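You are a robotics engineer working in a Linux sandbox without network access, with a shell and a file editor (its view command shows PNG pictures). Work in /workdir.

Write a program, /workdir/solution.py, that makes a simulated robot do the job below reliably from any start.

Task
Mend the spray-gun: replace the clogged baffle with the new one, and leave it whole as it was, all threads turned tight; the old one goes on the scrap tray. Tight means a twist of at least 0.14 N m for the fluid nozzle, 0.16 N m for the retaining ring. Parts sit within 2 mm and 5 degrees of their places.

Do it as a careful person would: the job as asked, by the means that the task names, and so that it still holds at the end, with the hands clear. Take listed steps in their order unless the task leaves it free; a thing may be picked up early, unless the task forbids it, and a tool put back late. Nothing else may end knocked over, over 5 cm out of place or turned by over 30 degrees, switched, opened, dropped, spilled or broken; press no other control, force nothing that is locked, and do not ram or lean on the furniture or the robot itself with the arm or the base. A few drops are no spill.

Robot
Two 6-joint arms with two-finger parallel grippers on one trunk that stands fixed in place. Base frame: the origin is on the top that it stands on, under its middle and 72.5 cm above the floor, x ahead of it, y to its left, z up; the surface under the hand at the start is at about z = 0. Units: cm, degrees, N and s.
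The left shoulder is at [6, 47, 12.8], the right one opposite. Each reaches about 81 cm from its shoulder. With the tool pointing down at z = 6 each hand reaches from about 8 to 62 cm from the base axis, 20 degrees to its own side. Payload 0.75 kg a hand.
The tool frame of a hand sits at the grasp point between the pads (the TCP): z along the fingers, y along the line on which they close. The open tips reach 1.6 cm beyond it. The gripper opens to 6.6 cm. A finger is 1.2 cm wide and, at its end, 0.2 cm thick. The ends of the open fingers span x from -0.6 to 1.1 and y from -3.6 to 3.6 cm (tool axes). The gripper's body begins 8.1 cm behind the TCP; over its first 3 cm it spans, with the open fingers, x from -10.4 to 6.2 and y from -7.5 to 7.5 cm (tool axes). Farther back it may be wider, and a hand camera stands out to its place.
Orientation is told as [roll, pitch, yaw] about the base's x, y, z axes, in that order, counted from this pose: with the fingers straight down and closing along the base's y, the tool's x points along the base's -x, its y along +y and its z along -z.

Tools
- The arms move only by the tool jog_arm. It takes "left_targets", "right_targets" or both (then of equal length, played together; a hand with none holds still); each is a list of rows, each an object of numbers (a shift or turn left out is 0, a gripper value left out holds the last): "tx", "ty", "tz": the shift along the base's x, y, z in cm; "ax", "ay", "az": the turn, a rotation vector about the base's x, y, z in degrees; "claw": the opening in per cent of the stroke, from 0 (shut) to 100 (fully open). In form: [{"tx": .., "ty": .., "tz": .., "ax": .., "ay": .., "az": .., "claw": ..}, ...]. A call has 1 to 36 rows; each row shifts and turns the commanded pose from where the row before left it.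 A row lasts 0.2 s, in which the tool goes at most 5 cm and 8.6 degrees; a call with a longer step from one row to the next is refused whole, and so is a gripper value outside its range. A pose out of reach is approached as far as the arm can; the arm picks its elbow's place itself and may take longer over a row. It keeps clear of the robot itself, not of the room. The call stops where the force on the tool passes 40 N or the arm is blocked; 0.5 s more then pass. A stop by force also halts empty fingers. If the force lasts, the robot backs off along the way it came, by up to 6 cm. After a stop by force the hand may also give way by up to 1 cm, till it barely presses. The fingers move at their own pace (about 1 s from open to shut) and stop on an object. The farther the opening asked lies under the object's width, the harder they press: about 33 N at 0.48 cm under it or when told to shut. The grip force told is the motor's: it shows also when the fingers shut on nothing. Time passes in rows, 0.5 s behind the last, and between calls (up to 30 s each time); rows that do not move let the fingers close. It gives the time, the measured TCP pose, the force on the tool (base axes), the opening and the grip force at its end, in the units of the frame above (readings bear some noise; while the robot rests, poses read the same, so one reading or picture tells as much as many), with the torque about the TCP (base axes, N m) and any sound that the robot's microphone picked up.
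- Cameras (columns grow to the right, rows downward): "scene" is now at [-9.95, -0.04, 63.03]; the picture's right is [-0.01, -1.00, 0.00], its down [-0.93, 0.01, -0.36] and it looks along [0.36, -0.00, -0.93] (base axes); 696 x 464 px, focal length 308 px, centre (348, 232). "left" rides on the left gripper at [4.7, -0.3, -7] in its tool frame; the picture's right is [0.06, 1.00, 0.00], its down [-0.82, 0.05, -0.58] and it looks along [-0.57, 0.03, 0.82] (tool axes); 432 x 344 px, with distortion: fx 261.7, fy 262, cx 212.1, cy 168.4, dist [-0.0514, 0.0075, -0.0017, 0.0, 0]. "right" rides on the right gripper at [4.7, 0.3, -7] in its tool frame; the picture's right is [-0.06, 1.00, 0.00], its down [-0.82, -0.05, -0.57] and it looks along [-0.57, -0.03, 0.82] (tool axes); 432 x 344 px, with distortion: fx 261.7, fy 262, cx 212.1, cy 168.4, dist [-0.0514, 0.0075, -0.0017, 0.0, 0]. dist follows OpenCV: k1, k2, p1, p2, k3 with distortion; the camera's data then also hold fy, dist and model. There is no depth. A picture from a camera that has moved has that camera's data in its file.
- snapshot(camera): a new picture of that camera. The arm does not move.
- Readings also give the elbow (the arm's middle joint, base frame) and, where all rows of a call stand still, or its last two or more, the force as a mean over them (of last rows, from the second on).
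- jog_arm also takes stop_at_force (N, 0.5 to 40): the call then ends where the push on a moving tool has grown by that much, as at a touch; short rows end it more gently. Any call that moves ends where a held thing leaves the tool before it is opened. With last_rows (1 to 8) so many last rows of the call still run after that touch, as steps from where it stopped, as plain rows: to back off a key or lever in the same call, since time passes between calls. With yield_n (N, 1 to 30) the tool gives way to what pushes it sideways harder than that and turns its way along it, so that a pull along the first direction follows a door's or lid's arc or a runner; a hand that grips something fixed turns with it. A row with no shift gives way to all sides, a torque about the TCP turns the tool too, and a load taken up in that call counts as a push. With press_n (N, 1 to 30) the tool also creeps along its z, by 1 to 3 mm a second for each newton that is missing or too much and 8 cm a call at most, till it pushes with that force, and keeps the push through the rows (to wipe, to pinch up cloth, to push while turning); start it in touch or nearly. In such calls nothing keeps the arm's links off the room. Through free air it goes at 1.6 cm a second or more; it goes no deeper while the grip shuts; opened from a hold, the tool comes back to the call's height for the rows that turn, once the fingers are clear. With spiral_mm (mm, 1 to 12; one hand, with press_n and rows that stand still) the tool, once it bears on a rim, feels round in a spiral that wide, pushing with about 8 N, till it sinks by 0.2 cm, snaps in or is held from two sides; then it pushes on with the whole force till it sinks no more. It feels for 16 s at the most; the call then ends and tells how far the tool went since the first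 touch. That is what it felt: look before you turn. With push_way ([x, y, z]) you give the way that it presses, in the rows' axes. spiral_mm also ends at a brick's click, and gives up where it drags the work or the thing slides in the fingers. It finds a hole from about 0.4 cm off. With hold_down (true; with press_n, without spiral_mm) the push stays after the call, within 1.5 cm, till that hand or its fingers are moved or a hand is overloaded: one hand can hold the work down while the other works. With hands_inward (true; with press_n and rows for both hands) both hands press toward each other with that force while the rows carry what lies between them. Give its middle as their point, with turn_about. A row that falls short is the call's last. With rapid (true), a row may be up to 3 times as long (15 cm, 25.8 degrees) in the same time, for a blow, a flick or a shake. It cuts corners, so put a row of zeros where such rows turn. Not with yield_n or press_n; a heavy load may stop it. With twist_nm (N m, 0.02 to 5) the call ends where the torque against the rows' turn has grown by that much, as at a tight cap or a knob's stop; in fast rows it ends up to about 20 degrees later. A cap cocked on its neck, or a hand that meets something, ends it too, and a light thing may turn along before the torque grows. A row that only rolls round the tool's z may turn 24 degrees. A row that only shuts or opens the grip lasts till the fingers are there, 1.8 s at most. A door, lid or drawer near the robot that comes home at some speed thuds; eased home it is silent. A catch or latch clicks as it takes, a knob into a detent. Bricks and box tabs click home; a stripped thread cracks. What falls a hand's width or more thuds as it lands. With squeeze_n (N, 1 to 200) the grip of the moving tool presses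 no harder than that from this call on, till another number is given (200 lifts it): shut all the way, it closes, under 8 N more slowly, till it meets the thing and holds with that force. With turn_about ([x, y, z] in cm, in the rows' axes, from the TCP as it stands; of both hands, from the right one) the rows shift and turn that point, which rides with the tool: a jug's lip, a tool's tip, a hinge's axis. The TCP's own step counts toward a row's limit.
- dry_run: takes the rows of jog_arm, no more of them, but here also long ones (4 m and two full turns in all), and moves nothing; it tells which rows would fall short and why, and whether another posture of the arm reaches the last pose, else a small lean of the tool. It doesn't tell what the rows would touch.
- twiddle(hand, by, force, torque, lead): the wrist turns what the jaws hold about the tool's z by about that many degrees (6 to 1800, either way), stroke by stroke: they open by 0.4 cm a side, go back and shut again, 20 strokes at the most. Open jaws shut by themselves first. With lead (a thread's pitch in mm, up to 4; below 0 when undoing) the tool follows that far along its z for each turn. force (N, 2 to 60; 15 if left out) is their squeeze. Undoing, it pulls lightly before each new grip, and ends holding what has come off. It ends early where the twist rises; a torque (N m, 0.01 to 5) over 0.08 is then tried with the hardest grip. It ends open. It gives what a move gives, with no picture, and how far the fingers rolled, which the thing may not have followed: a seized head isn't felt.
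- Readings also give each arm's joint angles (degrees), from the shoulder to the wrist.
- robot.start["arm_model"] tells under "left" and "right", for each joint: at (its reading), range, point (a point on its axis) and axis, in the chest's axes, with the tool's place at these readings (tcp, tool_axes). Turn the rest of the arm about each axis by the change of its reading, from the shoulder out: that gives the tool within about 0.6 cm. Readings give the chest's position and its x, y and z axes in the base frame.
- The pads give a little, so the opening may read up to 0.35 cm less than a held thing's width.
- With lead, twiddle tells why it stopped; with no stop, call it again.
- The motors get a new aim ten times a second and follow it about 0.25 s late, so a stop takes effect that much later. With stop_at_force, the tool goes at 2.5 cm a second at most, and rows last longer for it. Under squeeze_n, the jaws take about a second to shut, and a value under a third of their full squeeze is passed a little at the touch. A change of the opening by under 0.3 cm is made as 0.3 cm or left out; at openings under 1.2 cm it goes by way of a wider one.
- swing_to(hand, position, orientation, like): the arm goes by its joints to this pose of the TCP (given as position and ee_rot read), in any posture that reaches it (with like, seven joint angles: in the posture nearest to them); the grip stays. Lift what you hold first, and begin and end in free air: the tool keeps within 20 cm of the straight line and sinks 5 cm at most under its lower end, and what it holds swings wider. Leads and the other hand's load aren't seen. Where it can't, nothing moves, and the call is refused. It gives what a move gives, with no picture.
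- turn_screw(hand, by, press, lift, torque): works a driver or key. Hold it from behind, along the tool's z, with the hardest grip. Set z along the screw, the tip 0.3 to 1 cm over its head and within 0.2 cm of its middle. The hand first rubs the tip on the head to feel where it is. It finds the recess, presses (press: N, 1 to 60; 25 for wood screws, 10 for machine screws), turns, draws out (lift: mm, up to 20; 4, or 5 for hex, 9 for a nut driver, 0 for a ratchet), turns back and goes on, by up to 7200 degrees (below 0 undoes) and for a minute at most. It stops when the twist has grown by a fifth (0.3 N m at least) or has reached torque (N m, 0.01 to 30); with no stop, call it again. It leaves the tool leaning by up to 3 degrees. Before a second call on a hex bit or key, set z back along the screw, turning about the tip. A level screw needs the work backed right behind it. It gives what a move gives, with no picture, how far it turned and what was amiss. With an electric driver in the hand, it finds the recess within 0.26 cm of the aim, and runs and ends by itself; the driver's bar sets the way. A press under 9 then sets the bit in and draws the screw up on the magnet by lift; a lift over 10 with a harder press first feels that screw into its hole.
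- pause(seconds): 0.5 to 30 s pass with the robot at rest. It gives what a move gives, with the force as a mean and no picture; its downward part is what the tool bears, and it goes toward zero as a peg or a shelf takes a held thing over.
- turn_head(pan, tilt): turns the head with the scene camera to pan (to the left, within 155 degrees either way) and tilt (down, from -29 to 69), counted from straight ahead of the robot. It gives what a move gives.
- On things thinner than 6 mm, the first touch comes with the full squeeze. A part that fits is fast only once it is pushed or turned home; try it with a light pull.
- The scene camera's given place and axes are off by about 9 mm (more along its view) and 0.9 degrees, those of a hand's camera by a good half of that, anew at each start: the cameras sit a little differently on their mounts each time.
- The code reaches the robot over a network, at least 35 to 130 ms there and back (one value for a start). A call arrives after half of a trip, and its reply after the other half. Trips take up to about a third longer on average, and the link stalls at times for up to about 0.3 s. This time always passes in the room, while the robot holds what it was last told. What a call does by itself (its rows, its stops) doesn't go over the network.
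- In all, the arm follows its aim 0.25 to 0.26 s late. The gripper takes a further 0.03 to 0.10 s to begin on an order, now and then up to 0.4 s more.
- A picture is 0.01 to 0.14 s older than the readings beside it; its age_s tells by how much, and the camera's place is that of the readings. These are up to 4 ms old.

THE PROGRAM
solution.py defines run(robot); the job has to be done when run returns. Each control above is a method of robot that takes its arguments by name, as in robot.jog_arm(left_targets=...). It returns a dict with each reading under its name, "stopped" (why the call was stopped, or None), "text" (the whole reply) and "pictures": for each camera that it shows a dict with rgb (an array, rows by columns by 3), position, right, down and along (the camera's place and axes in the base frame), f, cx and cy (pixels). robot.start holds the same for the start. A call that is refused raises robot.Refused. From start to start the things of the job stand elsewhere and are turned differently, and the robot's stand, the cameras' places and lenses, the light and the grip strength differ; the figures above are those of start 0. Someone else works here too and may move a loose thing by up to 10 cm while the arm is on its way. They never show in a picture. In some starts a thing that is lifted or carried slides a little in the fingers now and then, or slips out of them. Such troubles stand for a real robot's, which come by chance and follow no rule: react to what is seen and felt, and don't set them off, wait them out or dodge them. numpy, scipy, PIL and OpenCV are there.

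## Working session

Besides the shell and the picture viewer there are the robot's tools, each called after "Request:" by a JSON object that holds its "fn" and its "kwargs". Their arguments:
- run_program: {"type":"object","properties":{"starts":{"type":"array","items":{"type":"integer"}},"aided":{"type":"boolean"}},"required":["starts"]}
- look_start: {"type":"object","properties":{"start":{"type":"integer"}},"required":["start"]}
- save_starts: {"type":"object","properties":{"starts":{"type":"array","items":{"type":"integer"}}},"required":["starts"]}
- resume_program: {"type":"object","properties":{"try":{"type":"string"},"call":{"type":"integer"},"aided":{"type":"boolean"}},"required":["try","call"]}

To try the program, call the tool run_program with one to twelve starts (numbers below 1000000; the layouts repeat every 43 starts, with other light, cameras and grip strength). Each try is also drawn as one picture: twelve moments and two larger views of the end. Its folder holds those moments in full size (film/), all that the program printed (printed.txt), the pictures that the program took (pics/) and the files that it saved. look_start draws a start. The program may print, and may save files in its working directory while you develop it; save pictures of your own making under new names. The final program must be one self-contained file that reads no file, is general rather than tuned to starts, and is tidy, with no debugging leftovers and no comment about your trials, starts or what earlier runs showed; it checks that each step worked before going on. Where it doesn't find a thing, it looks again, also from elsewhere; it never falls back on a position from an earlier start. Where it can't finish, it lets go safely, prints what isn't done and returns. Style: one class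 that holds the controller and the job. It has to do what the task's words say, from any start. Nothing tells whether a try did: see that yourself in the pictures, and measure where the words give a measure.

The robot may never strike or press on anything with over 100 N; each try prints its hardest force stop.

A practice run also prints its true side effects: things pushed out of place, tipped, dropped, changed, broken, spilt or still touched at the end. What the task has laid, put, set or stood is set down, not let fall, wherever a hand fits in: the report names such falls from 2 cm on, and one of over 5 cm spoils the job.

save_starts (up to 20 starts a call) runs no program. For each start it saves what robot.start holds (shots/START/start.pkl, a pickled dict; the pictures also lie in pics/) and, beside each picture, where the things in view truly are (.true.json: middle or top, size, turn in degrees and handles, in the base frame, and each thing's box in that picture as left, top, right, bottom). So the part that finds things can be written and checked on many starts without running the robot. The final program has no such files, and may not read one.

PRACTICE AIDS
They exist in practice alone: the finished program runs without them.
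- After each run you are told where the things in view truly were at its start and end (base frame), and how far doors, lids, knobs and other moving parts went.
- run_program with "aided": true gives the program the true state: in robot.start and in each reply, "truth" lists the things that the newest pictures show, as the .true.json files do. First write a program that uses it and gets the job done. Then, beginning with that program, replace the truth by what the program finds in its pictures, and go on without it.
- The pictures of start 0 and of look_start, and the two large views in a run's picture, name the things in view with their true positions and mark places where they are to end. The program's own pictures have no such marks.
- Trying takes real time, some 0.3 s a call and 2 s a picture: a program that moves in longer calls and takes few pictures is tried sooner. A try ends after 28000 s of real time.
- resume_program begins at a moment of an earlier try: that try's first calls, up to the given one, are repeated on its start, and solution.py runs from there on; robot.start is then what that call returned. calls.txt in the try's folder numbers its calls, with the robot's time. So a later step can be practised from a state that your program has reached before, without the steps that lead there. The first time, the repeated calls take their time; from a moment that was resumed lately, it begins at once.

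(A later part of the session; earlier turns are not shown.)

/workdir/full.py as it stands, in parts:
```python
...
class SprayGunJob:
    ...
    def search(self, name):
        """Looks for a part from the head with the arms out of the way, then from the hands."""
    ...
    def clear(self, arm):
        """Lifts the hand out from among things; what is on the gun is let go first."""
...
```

```bash
cd /workdir; cat > t11.py <<'E'
import re,sys
for run in sys.argv[1:]:
    print('=====',run); on=False; tz=[]; ty=[]
    def flush():
        if tz: print('      Tz',' '.join(tz),'| yaw',' '.join(ty)); tz.clear(); ty.clear()
    for l in open(f'runs/{run}/log.txt'):
        if '> screw' in l: on=True; print(l.strip())
        if 'placed' in l or 'ERROR' in l: 
            flush()
            if on: print(l.strip())
            on=False
        if not on: continue
        if ' step ' in l: tz.append(re.search(r'Tz (\S+)',l).group(1).replace('0.','.'))
        elif '| cap' in l:
            m=re.findall(r'true (\[.*?\]) (\S+) yaw (\S+) tilt (\S+)',l)
            if tz: ty.append(m[0][2][:-2]+'/'+(m[1][2][:-2] if len(m)>1 else '?')) if m else 0
            else: print('      ',m)
        elif ' hold ' in l: flush(); print('  ',l[:5],re.search(r'(\[0.*?\] in hand .*?) gap',l).group(1),re.search(r'est (\[.*?\])',l).group(1))
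        elif ' turn ' in l: print('      turn','STOP' if 'stopped' in l else '',l[l.index(' p ['):].strip()[:120],end='')
        elif 'turned' in l: print(' ',re.sub(r'(\.\d\d)\d+',r'\1',l[12:].strip()))
        elif 'twiddle' in l or 'the twist' in l: print(l.strip()[:400])
    flush()
E
python3 t11.py 015_start3 015_start4 015_start12 | cut -c1-330
```

```text
===== 015_start3
393  522.0  > screw fluid nozzle mid
    400  [0.59, 0.6] in hand [0.49 0.01 2.09] ax [-0.69 -0.04] [-0.04 -0.13 14.24]
      turn  p [-0.06 -0.6  16.23] zax [ 0.16 -0.2 ] yaw -99.6 F [2.5, -9.1, -0.4] Tz 0.03 gap 1.95 32.7  turned 179.61 z 14.14
       [('[0. 0.]', '14.20', '-76.0', '0'), ('[14.  -0.1]', '0.00', '-90.0', '0')]
    408  [0.61, 0.62] in hand [0.39 0.01 2.09] ax [-0.03  0.1 ] [ 0.01 -0.14 14.18]
      turn  p [-0.05 -0.55 16.19] zax [-0.04 -0.17] yaw -99.4 F [1.1, -6.8, 1.1] Tz 0.02 gap 1.95 33.1  turned 359.04 z 14.10
       [('[0. 0.]', '14.10', '103.0', '0'), ('[14.  -0.1]', '0.00', '-90.0', '0')]
    418  [0.6, 0.61] in hand [0.39 0.01 2.04] ax [-0.64  0.33] [ 0.01 -0.15 14.14]
      turn  p [-0.05 -0.5  16.07] zax [-0.08 -0.38] yaw -99.6 F [1.4, -8.3, 4.2] Tz 0.06 gap 1.95 33.0  turned 538.66 z 14.03
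       [('[0. 0.]', '14.00', '-78.0', '0'), ('[14.  -0.1]', '0.00', '-90.0', '0')]
    426  [0.6, 0.6] in hand [0.33 0.01 2.06] ax [0.17 0.13] [-0.02 -0.14 14.06]
      turn  p [-0.06 -0.46 16.07] zax [-0.12  0.13] yaw -99.7 F [0.9, -6.0, -6.5] Tz 0.02 gap 1.95 32.9  turned 718.40 z 14.01
       [('[0. 0.]', '13.90', '102.0', '0'), ('[14.  -0.1]', '0.00', '-90.0', '0')]
    434  [0.6, 0.6] in hand [0.41 0.01 2.1 ] ax [-0.03  0.1 ] [ 0.01 -0.16 13.95]
      turn  p [-0.08 -0.57 15.98] zax [0.03 0.32] yaw -99.4 F [2.2, -12.7, 1.0] Tz 0.01 gap 1.95 32.5  turned 897.84 z 13.88
       [('[0. 0.]', '13.90', '-77.0', '0'), ('[14.  -0.1]', '0.00', '-90.0', '0')]
    442  [0.61, 0.61] in hand [0.32 0.01 2.08] ax [-0.44  0.05] [-0.01 -0.16 13.9 ]
      turn STOP p [ 0.04 -0.46 15.9 ] zax [-0.09  0.38] yaw -88.5 F [0.3, -0.7, -0.4] Tz -0.23 gap 1.95 33.4  turned 1066.29 z 13.81
       [('[0. 0.]', '13.80', '113.0', '0'), ('[14.  -0.1]', '0.00', '-90.0', '0')]
      Tz .03 .21 .28 .27 .35 .3 .36 .36 .4 .42 .42 .44 .47 .49 .48 .51 | yaw 112/-90 110/-90 107/-90 105/-90 105/-90 105/-90
469  647.6  placed fluid nozzle true [0. 0.] 13.80 yaw 105.0 tilt 0
567  744.5  > screw retaining ring mid
    574  [0.42, 0.44] in hand [0.57 0.01 2.4 ] ax [-2.54 -0.08] [-0.01 -0.19 11.45]
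      turn STOP p [ 0.29  0.27 13.86] zax [ 0.08 -0.15] yaw 58.9 F [-0.8, 2.1, -0.4] Tz -0.05 gap 4.65 32.3  turned 21.06 z 11.46
       [('[0. 0.]', '11.40', '82.0', '0'), ('[0. 0.]', '13.80', '-91.0', '0')]
      Tz .07 .09 .08 .08 .07 .04 .09 .09 .07 .08 .05 .08 .08 .06 .08 .11 .1 .1 .1 .15 .14 .12 .1 .12 .13 .15 .11 .17 .1 .14 .15 .13 .13 .09 .16 .14 .13 .18 .14 .15 | yaw 79/-91 75/-91 71/-91 67/-91 63/-91 59/-91 55/-91 50/-91 47/-91 43/-91 43/-91
    634  [0.43, 0.45] in hand [0.45 0.   2.47] ax [-2.67  0.58] [ 0.02 -0.22 11.43]
      turn  p [-0.01 -0.55 13.75] zax [-0.34  1.55] yaw -99.4 F [-0.9, 6.4, 3.9] Tz 0.03 gap 4.65 33.2  turned 200.49 z 11.28
       [('[0. 0.]', '11.30', '-138.0', '0'), ('[0. 0.]', '13.80', '-91.0', '0')]
    643  [0.4, 0.42] in hand [0.4  0.01 2.58] ax [-2.73  0.09] [ 0.01 -0.22 11.31]
      turn STOP p [ 0.32  0.04 13.86] zax [-0.76 -0.02] yaw 34.9 F [-0.5, 4.8, -0.8] Tz -0.08 gap 4.65 33.2  turned 245.61 z 11.28
       [('[0. 0.]', '11.20', '177.0', '0'), ('[0. 0.]', '13.80', '-91.0', '0')]
      Tz -.01 .03 .0 .06 .02 .02 .1 .11 .11 .13 .11 .11 .12 .13 .16 .13 .08 .1 .1 .13 .12 .1 .1 .11 .14 .13 .07 .14 .12 .11 .14 .09 .14 .1 .13 .1 .13 .12 .1 .14 | yaw 173/-91 169/-91 165/-91 161/-91 157/-91 153/-91 149/-91 145/-91 141/-91 137/-91 137/-91
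    704  [0.37, 0.41] in hand [0.17 0.   2.43] ax [ 0.01 -0.25] [ 0.04 -0.02 11.31]
      turn STOP p [ 0.36 -0.18 13.68] zax [-1.05 -0.09] yaw -7.0 F [-0.6, 4.1, -0.4] Tz -0.06 gap 4.67 32.7  turned 332.60 z 11.25
       [('[0. 0.]', '11.20', '50.0', '0'), ('[0. 0.]', '13.80', '-91.0', '0')]
      Tz .04 .07 .08 .06 .05 .06 .06 .07 .08 .1 .08 .11 .12 .11 .1 .08 .13 .07 .06 .04 .07 .06 .08 .07 .08 .09 .08 .03 .07 .11 .11 .08 .1 .1 .05 .06 .14 .07 .06 .12 | yaw 46/-91 42/-91 38/-91 34/-91 30/-91 26/-91 22/-91 17/-91 14/-91 9/-91 9/-91
    764  [0.36, 0.4] in hand [0.28 0.   2.6 ] ax [-0.19 -0.05] [ 0.08 -0.02 11.28]
      turn  p [ 0.   -0.54 13.74] zax [-1.71 -0.04] yaw -99.6 F [-0.4, 8.6, 1.5] Tz 0.06 gap 4.6 32.6  turned 512.20 z 11.14
       [('[0. 0.]', '11.10', '-172.0', '0'), ('[0. 0.]', '13.80', '-91.0', '0')]
    774  [0.29, 0.34] in hand [0.28 0.   2.54] ax [-0.37  0.17] [ 0.06  0.02 11.13]
      turn STOP p [ 0.12  0.28 13.68] zax [-0.19  0.17] yaw 79.2 F [-0.7, 0.7, -0.2] Tz -0.1 gap 4.55 33.0  turned 512.99 z 11.13
       [('[0. 0.]', '11.10', '-175.0', '0'), ('[0. 0.]', '13.80', '-91.0', '0')]
      Tz .01 .05 .07 .08 .04 .02 .07 .06 .06 .06 .03 .03 .07 .08 .09 .07 .08 .06 .07 .07 .08 .1 .09 .09 .07 .09 .11 .1 .08 .1 .13 .11 .11 .15 .1 .11 .11 .1 .12 .16 | yaw -179/-91 177/-91 174/-91 169/-91 165/-91 162/-91 158/-91 154/-91 149/-91 146/-91 146/-91
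    834  [0.25, 0.31] in hand [0.3  0.   2.53] ax [0.13 0.15] [ 0.08  0.16 11.04]
      turn  p [-0.05 -0.67 13.44] zax [-1.21  0.62] yaw -99.8 F [0.3, -5.1, 0.8] Tz 0.03 gap 4.58 30.4  turned 692.75 z 10.91
       [('[0. 0.]', '10.90', '-29.0', '0'), ('[0. 0.]', '13.80', '-91.0', '0')]
    843  [0.25, 0.31] in hand [0.26 0.   2.51] ax [0.33 0.13] [ 0.08  0.03 10.9 ]
      turn  p [-0.06 -0.58 13.32] zax [-0.93  1.2 ] yaw -99.8 F [1.3, -13.0, 5.4] Tz 0.06 gap 4.55 32.3  turned 872.60 z 10.81
       [('[0. 0.]', '10.80', '152.0', '0'), ('[0. 0.]', '13.80', '-91.0', '0')]
    852  [0.27, 0.34] in hand [0.2  0.   2.57] ax [ 0.3  -0.29] [ 0.07  0.05 10.75]
      turn STOP p [ 0.11  0.26 13.31] zax [ 0.22 -0.21] yaw 78.2 F [-1.2, 3.8, -0.8] Tz -0.05 gap 4.55 33.1  turned 874.36 z 10.73
       [('[0. 0.]', '10.80', '153.0', '0'), ('[0. 0.]', '13.80', '-91.0', '0')]
      Tz .05 .05 .09 .06 .05 .08 .04 .08 .03 .06 .09 .06 .07 .04 .01 .04 .06 .09 .09 .07 .08 .06 .09 .08 .09 .08 .09 .08 .13 .08 .09 .08 .14 .1 .11 .12 .11 .14 .15 .17 | yaw 149/-91 145/-91 141/-91 137/-91 133/-91 129/-91 125/-91 122/-91 117/-91 114/-91 114/-91
    912  [0.3, 0.35] in hand [0.21 0.   2.46] ax [ 0.29 -0.31] [ 0.08  0.   10.81]
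913 1043.2  !! ERROR the retaining ring isn't between the fingers
===== 015_start4
397  532.3  > screw fluid nozzle over
    404  [0.57, 0.44] in hand [0.31 0.01 2.  ] ax [-0.74  0.27] [ 0.   -0.12 14.27]
      turn  p [-0.04 -0.4  16.17] zax [ 0.23 -0.52] yaw -99.7 F [3.6, -8.4, 1.0] Tz 0.02 gap 2.02 32.6  turned 179.67 z 14.17
       [('[0. 0.]', '14.20', '-68.0', '0'), ('[14.  -0.9]', '0.00', '-90.0', '0')]
    413  [0.61, 0.63] in hand [0.44 0.01 1.98] ax [-0.24  0.01] [ 0.01 -0.13 14.25]
      turn  p [-0.07 -0.54 16.12] zax [ 0.13 -0.5 ] yaw -99.6 F [2.5, -6.1, 4.4] Tz 0.04 gap 1.96 32.7  turned 359.24 z 14.13
       [('[0. 0.]', '14.10', '106.0', '0'), ('[14.  -0.9]', '0.00', '-90.0', '0')]
    421  [0.58, 0.59] in hand [0.33 0.   1.92] ax [-0.36  0.06] [-0.01 -0.14 14.17]
      turn  p [-0.04 -0.43 15.98] zax [ 0.09 -0.18] yaw -99.6 F [3.1, -6.5, 3.1] Tz 0.04 gap 1.95 32.6  turned 538.81 z 14.05
       [('[0. 0.]', '14.00', '-76.0', '0'), ('[14.  -0.9]', '0.00', '-90.0', '0')]
    429  [0.58, 0.59] in hand [0.28 0.   2.06] ax [-0.44  0.15] [ 0.02 -0.14 14.07]
      turn  p [-0.04 -0.39 16.06] zax [-0.08 -0.04] yaw -99.7 F [1.3, -4.5, -3.9] Tz 0.03 gap 1.95 32.7  turned 718.48 z 13.99
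       [('[0. 0.]', '13.90', '104.0', '0'), ('[14.  -0.9]', '0.00', '-90.0', '0')]
    437  [0.6, 0.62] in hand [0.43 0.01 2.04] ax [-0.33 -0.02] [-0.01 -0.13 14.01]
      turn  p [-0.05 -0.55 15.96] zax [-0.01 -0.16] yaw -99.6 F [4.1, -8.1, 2.0] Tz 0.09 gap 1.95 33.6  turned 898.06 z 13.91
       [('[0. 0.]', '13.90', '-76.0', '0'), ('[14.  -0.9]', '0.00', '-90.0', '0')]
    446  [0.61, 0.61] in hand [0.36 0.01 2.04] ax [-0.22  0.09] [ 0.   -0.13 13.95]
      turn STOP p [ 0.1  -0.47 15.9 ] zax [ 0.   -0.04] yaw -74.7 F [-0.4, 0.9, -0.7] Tz -0.23 gap 1.95 32.9  turned 1052.73 z 13.86
       [('[0. 0.]', '13.80', '129.0', '0'), ('[14.  -0.9]', '0.00', '-90.0', '0')]
      Tz .09 .2 .24 .28 .3 .33 .35 .4 .44 .41 .5 .5 .44 .49 .45 .48 .44 .43 .4 .42 .38 .4 .38 .38 .42 .4 .36 .35 .29 .28 .32 .33 .29 .31 .33 .26 .25 .27 .22 .25 | yaw 127/-90 125/-90 123/-90 121/-90 120/-90 118/-90 117/-90 116/-90 116/-90 116/-90 116/-90 116/-90
503  677.0  placed fluid nozzle true [0. 0.] 13.80 yaw 116.0 tilt 0
===== 015_start12
399  548.6  > screw fluid nozzle twiddle
399  548.6  > screw fluid nozzle twiddle
    407  [0.54, 0.55] in hand [ 0.34 -0.    2.03] ax [-0.2   0.36] [-0.01 -0.19 14.29]
      turn  p [-0.07 -0.44 16.22] zax [ 0.56 -0.6 ] yaw -99.7 F [5.1, -6.9, 3.7] Tz -0.01 gap 1.99 33.0  turned 179.69 z 14.18
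       [('[0. 0.]', '14.20', '-72.0', '0'), ('[-10.   12.1]', '0.00', '-92.0', '0')]
    415  [0.59, 0.6] in hand [0.38 0.01 2.  ] ax [-0.5  -0.14] [-0.03 -0.17 14.22]
      turn  p [-0.06 -0.41 16.13] zax [ 0.64 -0.82] yaw -99.2 F [8.0, -13.7, 3.3] Tz 0.03 gap 1.95 32.6  turned 358.89 z 14.12
       [('[0. 0.]', '14.10', '105.0', '0'), ('[-10.   12.1]', '0.00', '-92.0', '0')]
    424  [0.54, 0.56] in hand [0.53 0.01 2.04] ax [-0.31 -0.1 ] [-0.02 -0.13 14.17]
      turn  p [-0.08 -0.61 16.12] zax [ 0.02 -0.19] yaw -99.7 F [1.3, -2.1, 2.6] Tz 0.05 gap 1.95 32.8  turned 538.58 z 14.07
       [('[0. 0.]', '14.00', '-76.0', '0'), ('[-10.   12.1]', '0.00', '-92.0', '0')]
    432  [0.53, 0.53] in hand [0.38 0.01 2.02] ax [-0.26 -0.16] [-0.   -0.14 14.07]
      turn STOP p [ 0.25  0.12 16.06] zax [-0.07  0.33] yaw 47.7 F [-0.4, 0.4, 0.0] Tz -0.06 gap 1.95 33.0  turned 570.86 z 14.04
       [('[0. 0.]', '14.00', '-109.0', '0'), ('[-10.   12.1]', '0.00', '-92.0', '0')]
      Tz .02 .02 .05 .08 .07 .05 .04 .06 .05 .03 .07 .04 .07 .04 .1 .05 .08 .06 .1 .05 .08 .1 .06 .03 .05 .04 .05 .06 .04 .08 .13 .11 .06 .05 .12 .11 .06 .07 .11 .1 | yaw -112/-92 -116/-92 -120/-92 -124/-92 -128/-92 -132/-92 -136/-92 -140/-92 -144/-92 -148/-92 -148/-92
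    493  [0.53, 0.54] in hand [0.51 0.01 2.08] ax [-0.27 -0.21] [-0.01 -0.14 14.03]
      turn  p [-0.03 -0.62 16.03] zax [-1.26  1.17] yaw -99.7 F [1.9, -5.7, 0.3] Tz 0.05 gap 2.08 33.2  turned 750.52 z 13.95
       [('[0. 0.]', '13.90', '34.0', '0'), ('[-10.   12.1]', '0.00', '-92.0', '0')]
    501  [0.58, 0.59] in hand [ 0.25 -0.    2.05] ax [-0.07  0.21] [-0.   -0.14 14.01]
      turn  p [-0.03 -0.35 15.97] zax [-0.62  1.35] yaw -99.8 F [3.3, -5.3, -0.1] Tz 0.02 gap 2.08 32.9  turned 930.28 z 13.93
       [('[0. 0.]', '13.80', '-146.0', '0'), ('[-10.   12.1]', '0.00', '-92.0', '0')]
    510  [0.58, 0.58] in hand [0.48 0.   2.11] ax [-0.18 -0.05] [ 0.01 -0.16 13.91]
525  735.4  ! twiddle {'stopped': 'the twist at the wrist rose to the torque asked for', 'fingers rolled': 163.0, 'strokes': 3}
525  735.4  twiddled p [ 0.02 -0.2  15.91] zax [-1.1   1.86] yaw -132.8 F [-1.7, 2.5, -1.6] Tz -0.01 gap 6.6 0.0
       [('[0. 0.]', '13.80', '114.0', '0'), ('[-10.   12.1]', '0.00', '-92.0', '0')]
       [('[0. 0.]', '13.80', '114.0', '0'), ('[-10.   12.1]', '0.00', '-92.0', '0')]
528  736.7  placed fluid nozzle true [0. 0.] 13.80 yaw 114.0 tilt 0
```

```bash
cd /workdir; python3 t11.py 015_start6 015_start13 | cut -c1-300 | grep -v "^      \[" | head -130
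```

```text
===== 015_start6
409  559.8  > screw fluid nozzle fast
    416  [0.5, 0.52] in hand [0.34 0.   2.13] ax [-0.1  -0.13] [-0.01 -0.18 14.25]
      turn  p [-0.05 -0.52 16.28] zax [-0.06 -0.31] yaw -99.4 F [2.2, -4.0, -0.8] Tz 0.05 gap 2.02 33.1  turned 179.35 z 14.14
       [('[0. 0.]', '14.20', '-71.0', '0'), ('[-11.8  15.4]', '0.00', '-89.0', '0')]
    425  [0.5, 0.51] in hand [ 0.39 -0.    2.01] ax [-0.44  0.26] [ 0.04 -0.16 14.14]
      turn  p [-0.03 -0.53 16.05] zax [ 0.01 -0.42] yaw -99.6 F [3.7, -9.3, 5.6] Tz 0.03 gap 1.95 32.8  turned 358.92 z 14.03
       [('[0. 0.]', '14.10', '103.0', '0'), ('[-11.8  15.4]', '0.00', '-89.0', '0')]
    433  [0.55, 0.56] in hand [ 0.44 -0.    2.06] ax [-0.65  0.43] [ 0.02 -0.15 14.1 ]
      turn STOP p [ 0.1   0.27 16.14] zax [-0.1  0.1] yaw 78.1 F [-2.1, 2.9, -1.0] Tz -0.03 gap 1.95 32.7  turned 360.80 z 14.08
       [('[0. 0.]', '14.10', '101.0', '0'), ('[-11.8  15.4]', '0.00', '-89.0', '0')]
      Tz .06 .01 .05 .05 .03 .04 .05 .05 .05 .05 .07 .01 .08 .08 .07 .07 .09 .07 .1 .07 .07 .04 .06 .08 .04 .07 .09 .09 .08 .1 .08 .07 .11 .08 .13 .11 .13 .09 .11 .09 | yaw 97/-89 94/-89 90/-89 86/-89 81/-89 77/-89 74/-89 70/-89 66/-89 62/-89 62/-89
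    494  [0.51, 0.53] in hand [0.27 0.01 1.94] ax [ 0.08 -0.28] [ 0.01 -0.15 14.03]
      turn  p [-0.01 -0.45 15.89] zax [-0.57  0.96] yaw -98.9 F [2.5, -4.7, 2.2] Tz 0.06 gap 1.95 32.6  turned 539.71 z 13.95
       [('[0. 0.]', '14.00', '-122.0', '0'), ('[-11.8  15.4]', '0.00', '-89.0', '0')]
    503  [0.53, 0.54] in hand [0.3  0.01 2.1 ] ax [-0.06 -0.08] [ 0.03 -0.14 13.96]
      turn STOP p [ 0.09  0.16 16.06] zax [0.01 0.06] yaw 78.6 F [-1.9, 2.6, 0.6] Tz -0.03 gap 1.95 33.0  turned 541.09 z 13.95
       [('[0. 0.]', '14.00', '-124.0', '0'), ('[-11.8  15.4]', '0.00', '-89.0', '0')]
      Tz .05 .09 .05 .03 .0 .06 .09 .04 .11 .07 .06 .04 .02 .05 .03 .07 .1 .08 .09 .1 .08 .1 .08 .08 .04 .07 .06 .08 .08 .08 .07 .1 .07 .11 .07 .1 .1 .1 .13 .09 | yaw -127/-89 -131/-89 -135/-89 -139/-89 -143/-89 -147/-89 -151/-89 -155/-89 -159/-89 -163/-89 -163/-89
    563  [0.52, 0.54] in hand [0.43 0.01 2.16] ax [ 0.3  -0.65] [ 0.02 -0.14 13.95]
      turn STOP p [ 0.09  0.28 16.1 ] zax [ 0.   -0.16] yaw 79.5 F [-0.6, 0.2, 3.5] Tz -0.05 gap 1.95 33.7  turned 541.59 z 13.94
       [('[0. 0.]', '14.00', '-168.0', '0'), ('[-11.8  15.4]', '0.00', '-89.0', '0')]
      Tz .02 .06 .11 .11 .05 .07 .04 .11 .09 .06 .07 .04 .08 .11 .08 .08 .1 .09 .08 .08 .1 .08 .07 .08 .08 .09 .12 .07 .15 .1 .14 .12 .11 .11 .14 .08 .12 .15 .1 .18 | yaw -171/-89 -175/-89 -179/-89 177/-89 173/-89 169/-89 165/-89 161/-89 157/-89 153/-89 153/-89
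    624  [0.54, 0.55] in hand [0.44 0.   1.99] ax [-0.1  -0.29] [ 0.01 -0.17 13.95]
      turn STOP p [ 0.23  0.27 15.93] zax [-0.32 -0.15] yaw 65.4 F [-0.4, 2.1, -0.5] Tz -0.07 gap 1.95 33.1  turned 556.19 z 13.93
       [('[0. 0.]', '14.00', '135.0', '0'), ('[-11.8  15.4]', '0.00', '-89.0', '0')]
      Tz .05 .07 .06 .06 .02 .05 .05 .06 .12 .09 .1 .04 .09 .1 .1 .1 .1 .1 .07 .08 .13 .08 .15 .15 .09 .12 .1 .11 .06 .13 .07 .13 .12 .12 .13 .14 .16 .16 .11 .13 | yaw 131/-89 127/-89 122/-89 118/-89 114/-89 111/-89 106/-89 102/-89 98/-89 94/-89 94/-89
    683  [0.54, 0.56] in hand [0.44 0.   2.02] ax [-0.69 -0.24] [ 0.03 -0.16 13.93]
      turn STOP p [ 0.18  0.26 15.95] zax [-0.28 -0.35] yaw 67.9 F [-1.1, 3.9, 0.2] Tz -0.03 gap 1.95 32.9  turned 568.30 z 13.92
       [('[0. 0.]', '13.90', '89.0', '0'), ('[-11.8  15.4]', '0.00', '-89.0', '0')]
      Tz .05 .08 .06 .01 .06 .09 .06 .04 .09 .03 .09 .12 .06 .08 .06 .07 .11 .11 .09 .07 .09 .13 .11 .06 .1 .06 .08 .06 .1 .11 .1 .1 .13 .12 .14 .1 .1 .16 .12 .1 | yaw 85/-89 82/-89 78/-89 74/-89 70/-89 66/-89 62/-89 58/-89 54/-89 50/-89 50/-89
    742  [0.56, 0.57] in hand [0.45 0.   1.91] ax [-0.69  0.01] [ 0.   -0.17 13.9 ]
      turn STOP p [ 0.51 -0.21 15.75] zax [-1.58  0.02] yaw -7.0 F [-1.3, 2.7, 0.0] Tz -0.03 gap 1.95 33.1  turned 655.25 z 13.86
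       [('[0. 0.]', '13.90', '-30.0', '0'), ('[-11.8  15.4]', '0.00', '-89.0', '0')]
      Tz .06 .05 .04 .04 .06 .07 .1 .06 .05 .08 .1 .11 .1 .08 .08 .07 .06 .04 .08 .08 .05 .06 .05 .05 .08 .05 .1 .07 .08 .05 .08 .06 .06 .08 .06 .02 .1 .07 .09 .05 | yaw -34/-89 -38/-89 -42/-89 -46/-89 -50/-89 -54/-89 -58/-89 -62/-89 -66/-89 -70/-89 -70/-89
    805  [0.51, 0.51] in hand [0.32 0.01 1.94] ax [-0.43  0.19] [-0.01 -0.13 13.84]
      turn STOP p [ 0.2   0.11 15.73] zax [-0.03 -0.28] yaw 51.3 F [-1.9, 2.7, -0.5] Tz -0.01 gap 2.02 32.7  turned 683.95 z 13.79
       [('[0. 0.]', '13.90', '-98.0', '0'), ('[-11.8  15.4]', '0.00', '-89.0', '0')]
      Tz .01 .01 .05 .03 .03 .02 .03 .05 .09 .03 .05 .07 .07 .04 .07 .07 .08 .06 .07 .07 .08 .08 .1 .08 .06 .05 .05 .05 .07 .07 .0 .05 .06 .05 .03 .06 .02 .06 .07 .05 | yaw -102/-89 -107/-89 -111/-89 -116/-89 -120/-89 -124/-89 -131/-89 -135/-89 -139/-89 -144/-89 -144/-89
    866  [0.55, 0.56] in hand [ 0.42 -0.    2.06] ax [-0.22 -0.05] [-0.01 -0.16 13.81]
      turn STOP p [ 0.2   0.23 15.87] zax [-0.16 -0.15] yaw 66.4 F [-1.7, 2.4, 0.4] Tz 0.0 gap 2.08 32.9  turned 697.56 z 13.81
       [('[0. 0.]', '13.80', '-156.0', '0'), ('[-11.8  15.4]', '0.00', '-89.0', '0')]
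      Tz .05 .06 .04 .08 .06 .06 .04 .06 .05 .08 .07 .04 .08 .11 .05 .05 .05 .07 .06 .07 .03 .05 .07 .05 .06 .05 .09 .09 .1 .12 .08 .12 .11 .11 .1 .09 .08 .14 .12 .12 | yaw -160/-89 -163/-89 -167/-89 -171/-89 -175/-89 -179/-89 178/-89 174/-89 170/-89 166/-89 166/-89
    925  [0.5, 0.51] in hand [ 0.32 -0.    2.03] ax [ 0.67 -0.07] [ 0.03 -0.14 13.81]
      turn STOP p [ 0.6  -1.05 15.83] zax [-1.52 -0.54] yaw -60.3 F [3.6, -4.4, 7.4] Tz -0.07 gap 1.95 33.0  turned 837.84 z 13.80
       [('[0. 0.]', '13.80', '104.0', '0'), ('[-11.8  15.4]', '0.00', '-89.0', '0')]
      Tz .12 .28 .23 .31 | yaw 104/-89 104/-89 104/-89
936  967.7  placed fluid nozzle true [0. 0.] 13.80 yaw 104.0 tilt 0
1082 1109.7  > screw retaining ring fast
   1093  [0.38, 0.39] in hand [0.27 0.   2.4 ] ax [-0.35  0.32] [-0.03  0.03 11.52]
      turn STOP p [ 0.09  0.28 13.93] zax [ 0.18 -0.12] yaw 77.7 F [-1.9, 2.1, 0.5] Tz -0.01 gap 4.67 32.8  turned 2.25 z 11.52
       [('[0. 0.]', '11.40', '104.0', '1'), ('[0. 0.]', '13.80', '-97.0', '0')]
      Tz .01 -.01 .06 .01 .02 .03 .03 .01 -.01 .01 .04 .03 -.01 -.01 .04 .03 .03 .01 .02 .0 .06 -.01 -.02 .02 .02 -.01 .04 .03 .03 .04 .0 .01 -.03 .01 .0 .02 .05 -.01 .01 .04 | yaw 100/-97 96/-97 92/-97 88/-97 84/-97 80/-97 76/-98 72/-100 68/-100 64/-101 64/-101
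   1155  [0.41, 0.42] in hand [0.52 0.05 2.07] ax [ 0.41 -0.52] [-0.08 -0.22 11.87]
      turn STOP p [ 0.45 -0.12 13.9 ] zax [-0.72 -0.09] yaw 9.3 F [-1.0, 5.0, 2.2] Tz -0.06 gap 4.54 33.0  turned 73.00 z 11.83
       [('[0. 0.]', '11.40', '-7.0', '0'), ('[0. 0.]', '13.80', '-101.0', '0')]
      Tz .02 .09 .07 .03 .05 .06 .06 .08 .11 .11 .09 .12 .07 .05 .1 .13 .08 .09 .08 .12 .1 .07 .14 .06 .12 .11 .1 .11 .11 .11 .06 .1 .1 .13 .08 .1 .13 .12 .1 .07 | yaw -11/-101 -15/-101 -19/-101 -23/-101 -27/-101 -31/-101 -35/-101 -39/-101 -43/-101 -47/-101 -47/-101
   1215  [0.42, 0.43] in hand [0.45 0.03 2.19] ax [-0.13 -0.3 ] [-0.07 -0.28 11.92]
      turn STOP p [ 0.34 -0.09 14.06] zax [-0.72 -0.47] yaw 14.0 F [-1.5, 3.2, 1.7] Tz -0.04 gap 4.64 32.8  turned 139.04 z 11.87
       [('[0. 0.]', '11.30', '-113.0', '0'), ('[0. 0.]', '13.80', '-101.0', '0')]
      Tz .02 -.01 .05 .08 .04 .05 .05 .02 .06 .06 .03 .05 .03 .04 .1 .11 .14 .07 .13 .05 .09 .08 .05 .08 .08 .08 .11 .09 .06 .07 .1 .05 .07 .11 .05 .08 .06 .11 .05 .11 | yaw -117/-101 -122/-101 -126/-101 -129/-101 -134/-101 -137/-101 -142/-101 -146/-101 -150/-101 -154/-101 -154/-101
   1278  [0.43, 0.43] in hand [0.47 0.03 2.02] ax [-0.19 -0.26] [-0.05 -0.29 11.9 ]
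      turn  p [-0.04 -0.55 13.78] zax [-1.65 -0.21] yaw -99.5 F [5.0, -6.2, 6.0] Tz 0.05 gap 4.67 33.2  turned 318.49 z 11.76
       [('[0. 0.]', '11.20', '27.0', '0'), ('[0. 0.]', '13.80', '-101.0', '0')]
   1286  [0.41, 0.42] in hand [0.49 0.02 2.12] ax [-0.23 -0.02] [-0.06 -0.28 11.91]
      turn  p [-0.06 -0.58 13.88] zax [-1.54 -0.12] yaw -99.6 F [-0.5, 2.6, -9.0] Tz 0.04 gap 4.64 33.3  turned 498.13 z 11.75
       [('[0. 0.]', '11.10', '-152.0', '0'), ('[0. 0.]', '13.80', '-101.0', '0')]
   1294  [0.39, 0.34] in hand [0.18 0.   2.57] ax [0.34 0.02] [ 0.02  0.09 11.51]
      turn  p [-0.08 -0.6  13.92] zax [-1.31 -1.16] yaw -99.9 F [5.9, -13.0, -4.8] Tz 0.01 gap 4.58 30.9  turned 678.03 z 11.34
       [('[0. 0.]', '11.00', '32.0', '0'), ('[0. 0.]', '13.80', '-101.0', '0')]
   1302  [0.4, 0.41] in hand [0.5  0.05 2.08] ax [ 0.17 -0.25] [-0.07 -0.21 11.85]
      turn STOP p [ 0.12  0.29 13.92] zax [0.03 0.18] yaw 72.4 F [-1.3, 0.7, 2.5] Tz -0.06 gap 4.54 32.7  turned 685.67 z 11.83
       [('[0. 0.]', '11.00', '26.0', '0'), ('[0. 0.]', '13.80', '-101.0', '0')]
      Tz .05 .02 .03 -.01 .08 .09 .07 .08 .06 .07 .06 .08 .07 .03 .05 .05 .04 .1 .07 .11 .08 .09 .12 .16 .1 .12 .15 .11 .12 .09 .11 .11 .07 .13 .11 .13 .11 .13 .13 .1 | yaw 22/-101 18/-101 14/-101 10/-101 6/-101 3/-101 -1/-101 -5/-101 -9/-101 -13/-101 -13/-101
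   1362  [0.39, 0.4] in hand [0.16 0.   2.5 ] ax [0.46 0.  ] [ 0.03  0.   11.51]
      turn  p [-0.05 -0.54 13.91] zax [-1.59  0.8 ] yaw -99.7 F [5.3, -11.1, -2.7] Tz 0.01 gap 4.67 33.0  turned 865.33 z 11.41
       [('[0. 0.]', '10.90', '167.0', '0'), ('[0. 0.]', '13.80', '-101.0', '0')]
   1372  [0.4, 0.4] in hand [0.44 0.04 2.07] ax [ 0.2  -0.63] [-0.05 -0.22 11.87]
      turn STOP p [ 0.06  0.22 13.94] zax [ 0.43 -0.21] yaw 79.3 F [-2.2, 3.8, 0.1] Tz 0.01 gap 4.67 33.0  turned 865.99 z 11.86
       [('[0. 0.]', '10.90', '167.0', '0'), ('[0. 0.]', '13.80', '-101.0', '0')]
      Tz .01 .05 .08 .1 .01 .03 .06 .05 .05 .04 .09 .1 .1 .08 .07 .11 .09 .08 .06 .04 .1 .08 .05 .08 .1 .07 .15 .08 .04 .11 .13 .13 .12 .17 .14 .09 .13 .11 .12 .15 | yaw 164/-101 160/-101 156/-101 152/-101 148/-101 144/-101 140/-101 137/-101 132/-101 129/-101 129/-101
   1435  [0.4, 0.42] in hand [0.46 0.03 2.2 ] ax [ 0.5  -0.43] [-0.05 -0.22 11.86]
      turn STOP p [ 0.07  0.25 14.05] zax [ 0.15 -0.09] yaw 77.1 F [-0.5, 0.9, 2.1] Tz -0.05 gap 4.58 31.8  turned 868.94 z 11.85
       [('[0. 0.]', '10.80', '125.0', '0'), ('[0. 0.]', '13.80', '-101.0', '0')]
      Tz .08 .07 .07 .08 .08 .08 .09 .1 .08 .08 .06 .06 .12 .09 .12 .07 .04 .11 .06 .08 .06 .09 .1 .08 .1 .09 .08 .16 .06 .08 .16 .12 .12 .11 .14 .17 .16 .11 .14 .2 | yaw 121/-101 118/-101 114/-101 109/-101 105/-101 101/-101 98/-101 94/-101 89/-101 86/-101 86/-101
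   1494  [0.4, 0.41] in hand [0.55 0.03 2.1 ] ax [ 0.56 -0.56] [-0.06 -0.22 11.86]
      turn STOP p [ 0.07  0.33 13.96] zax [ 0.13 -0.15] yaw 79.3 F [-0.4, -0.1, 2.6] Tz -0.11 gap 4.64 32.5  turned 869.60 z 11.85
       [('[0. 0.]', '10.80', '86.0', '0'), ('[0. 0.]', '13.80', '-101.0', '0')]
      Tz .08 .14 .13 .15 .19 .2 .18 .21 .24 .23 .27 .22 .27 .28 .31 | yaw 83/-101 79/-101 76/-101 73/-101 73/-101
1518 1465.4  placed retaining ring true [0. 0.] 10.80 yaw 73.0 tilt 0
===== 015_start13
378  540.3  > screw fluid nozzle mid
    387  [0.6, 0.61] in hand [0.29 0.   1.97] ax [-0.49  0.19] [ 0.02 -0.16 14.31]
      turn  p [-0.01 -0.39 16.16] zax [ 0.12 -0.35] yaw -99.5 F [1.9, -4.9, 1.8] Tz 0.04 gap 2.02 33.0  turned 179.50 z 14.19
       [('[0. 0.]', '14.20', '-69.0', '0'), ('[ 9.9 20.2]', '0.00', '-90.0', '0')]
    396  [0.58, 0.6] in hand [0.45 0.   1.91] ax [-1.01  0.31] [ 0.02 -0.15 14.22]
      turn  p [-0.04 -0.51 16.01] zax [ 0.07 -0.54] yaw -99.9 F [2.0, -9.1, 2.3] Tz 0.03 gap 1.96 33.6  turned 359.41 z 14.10
       [('[0. 0.]', '14.10', '104.0', '0'), ('[ 9.9 20.2]', '0.00', '-90.0', '0')]
    405  [0.57, 0.6] in hand [0.51 0.01 2.06] ax [-0.52  0.05] [ 0.03 -0.16 14.1 ]
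      turn  p [-0.05 -0.6  16.07] zax [ 0.1  -0.45] yaw -99.4 F [3.9, -10.3, 3.1] Tz 0.02 gap 1.96 33.0  turned 538.81 z 14.00
       [('[0. 0.]', '14.00', '-76.0', '0'), ('[ 9.9 20.2]', '0.00', '-90.0', '0')]
    413  [0.57, 0.59] in hand [ 0.41 -0.    2.04] ax [-0.56  0.17] [ 0.03 -0.18 14.09]
      turn STOP p [ 0.34  0.06 16.1 ] zax [-0.07 -0.02] yaw 32.5 F [-0.9, 2.3, 0.0] Tz -0.06 gap 1.96 32.9  turned 586.31 z 14.06
       [('[0. 0.]', '14.00', '-124.0', '0'), ('[ 9.9 20.2]', '0.00', '-90.0', '0')]
      Tz .04 .05 .05 .05 .11 .09 .07 .05 .11 .05 .09 .08 .07 .04 .09 .07 .06 .08 .07 .12 .06 .09 .07 .12 .09 .08 .04 .07 .04 .06 .09 .09 .07 .11 .1 .13 .07 .12 .12 .09 | yaw -127/-90 -131/-90 -135/-90 -139/-90 -143/-90 -147/-90 -151/-90 -155/-90 -159/-90 -164/-90 -164/-90
    476  [0.59, 0.61] in hand [ 0.43 -0.    2.12] ax [-0.9   0.48] [ 0.03 -0.17 14.04]
      turn STOP p [ 0.14  0.22 16.18] zax [-0.21  0.4 ] yaw 76.5 F [-1.1, 3.1, 1.1] Tz 0.0 gap 1.96 32.8  turned 589.81 z 14.05
       [('[0. 0.]', '14.00', '-171.0', '0'), ('[ 9.9 20.2]', '0.00', '-90.0', '0')]
      Tz .01 .03 .04 .03 .06 .04 .01 .08 .04 .05 .07 .08 .07 .09 .08 .06 .06 .08 .09 .11 .12 .09 .04 .06 .1 .09 .08 .07 .06 .13 .06 .08 .07 .07 .1 .1 .1 .08 .12 .08 | yaw -174/-90 -178/-90 178/-90 174/-90 170/-90 166/-90 162/-90 158/-90 154/-90 150/-90 150/-90
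    540  [0.57, 0.61] in hand [0.42 0.01 2.09] ax [-0.28 -0.51] [ 0.04 -0.17 14.02]
      turn STOP p [ 0.13  0.24 16.12] zax [-0.    0.33] yaw 77.7 F [-0.7, 2.1, 0.9] Tz 0.0 gap 1.96 32.7  turned 592.11 z 14.02
       [('[0. 0.]', '14.00', '147.0', '0'), ('[ 9.9 20.2]', '0.00', '-90.0', '0')]
      Tz .02 .07 .02 .05 .02 .05 .04 .02 .07 .03 .08 .05 .05 .06 .05 .05 .04 .06 .06 .08 .1 .11 .06 .11 .02 .1 .11 .09 .08 .07 .09 .1 .11 .07 .09 .06 .09 .05 .06 .06 | yaw 143/-90 138/-90 135/-90 131/-90 127/-90 123/-90 119/-90 115/-90 111/-90 106/-90 106/-90
    600  [0.59, 0.6] in hand [0.41 0.01 2.13] ax [-0.07 -0.29] [ 0.04 -0.17 13.97]
      turn STOP p [ 0.15  0.21 16.11] zax [-0.3  -0.16] yaw 74.3 F [-0.6, 2.5, 0.7] Tz -0.06 gap 1.96 33.6  turned 597.83 z 13.98
       [('[0. 0.]', '13.90', '98.0', '0'), ('[ 9.9 20.2]', '0.00', '-90.0', '0')]
      Tz .02 .04 .03 .05 .12 .1 .06 .08 .04 .05 .08 .04 .06 .07 .09 .06 .08 .07 .1 .08 .09 .1 .09 .07 .07 .08 .05 .05 .1 .14 .1 .11 .07 .09 .1 .11 .07 .12 .1 .05 | yaw 94/-90 90/-90 86/-90 82/-90 78/-90 74/-90 70/-90 66/-90 62/-90 58/-90 58/-90
    659  [0.6, 0.6] in hand [0.49 0.01 2.1 ] ax [-0.35 -0.02] [ 0.05 -0.16 13.97]
      turn STOP p [ 0.17  0.31 16.07] zax [-0.21 -0.01] yaw 76.7 F [-1.2, 1.4, 0.7] Tz -0.05 gap 1.96 32.9  turned 601.15 z 13.97
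       [('[0. 0.]', '13.90', '55.0', '0'), ('[ 9.9 20.2]', '0.00', '-90.0', '0')]
      Tz .04 .04 .06 .03 .08 .08 .07 .08 .06 .12 .13 .07 .07 .09 .09 .07 .09 .1 .09 .09 .07 .09 .09 .09 .08 .08 .1 .05 .07 .1 .12 .09 .05 .04 .09 .12 .12 .07 .1 .1 | yaw 51/-90 48/-90 44/-90 40/-90 35/-90 32/-90 28/-90 24/-90 20/-90 16/-90 16/-90
    718  [0.59, 0.61] in hand [ 0.38 -0.    2.05] ax [-0.32  0.01] [ 0.02 -0.17 13.99]
      turn  p [-0.01 -0.51 15.94] zax [-0.95  2.18] yaw -99.4 F [4.1, -8.6, 2.1] Tz 0.04 gap 1.96 32.8  turned 780.56 z 13.90
       [('[0. 0.]', '13.80', '-167.0', '0'), ('[ 9.9 20.2]', '0.00', '-90.0', '0')]
    727  [0.62, 0.62] in hand [0.52 0.01 1.97] ax [-1.14  0.23] [ 0.04 -0.16 13.86]
      turn  p [ 0.01 -0.44 15.78] zax [-0.82  2.52] yaw -98.2 F [0.5, -4.3, 0.0] Tz 0.33 gap 2.07 32.8  turned 958.76 z 13.82
       [('[0. 0.]', '13.80', '120.0', '0'), ('[ 9.9 20.2]', '0.00', '-90.0', '0')]
    735  [0.58, 0.58] in hand [0.41 0.01 1.99] ax [-0.67 -0.02] [ 0.02 -0.18 13.85]
736  864.3  !! ERROR the fluid nozzle isn't between the fingers
833  968.9  > screw retaining ring mid
```

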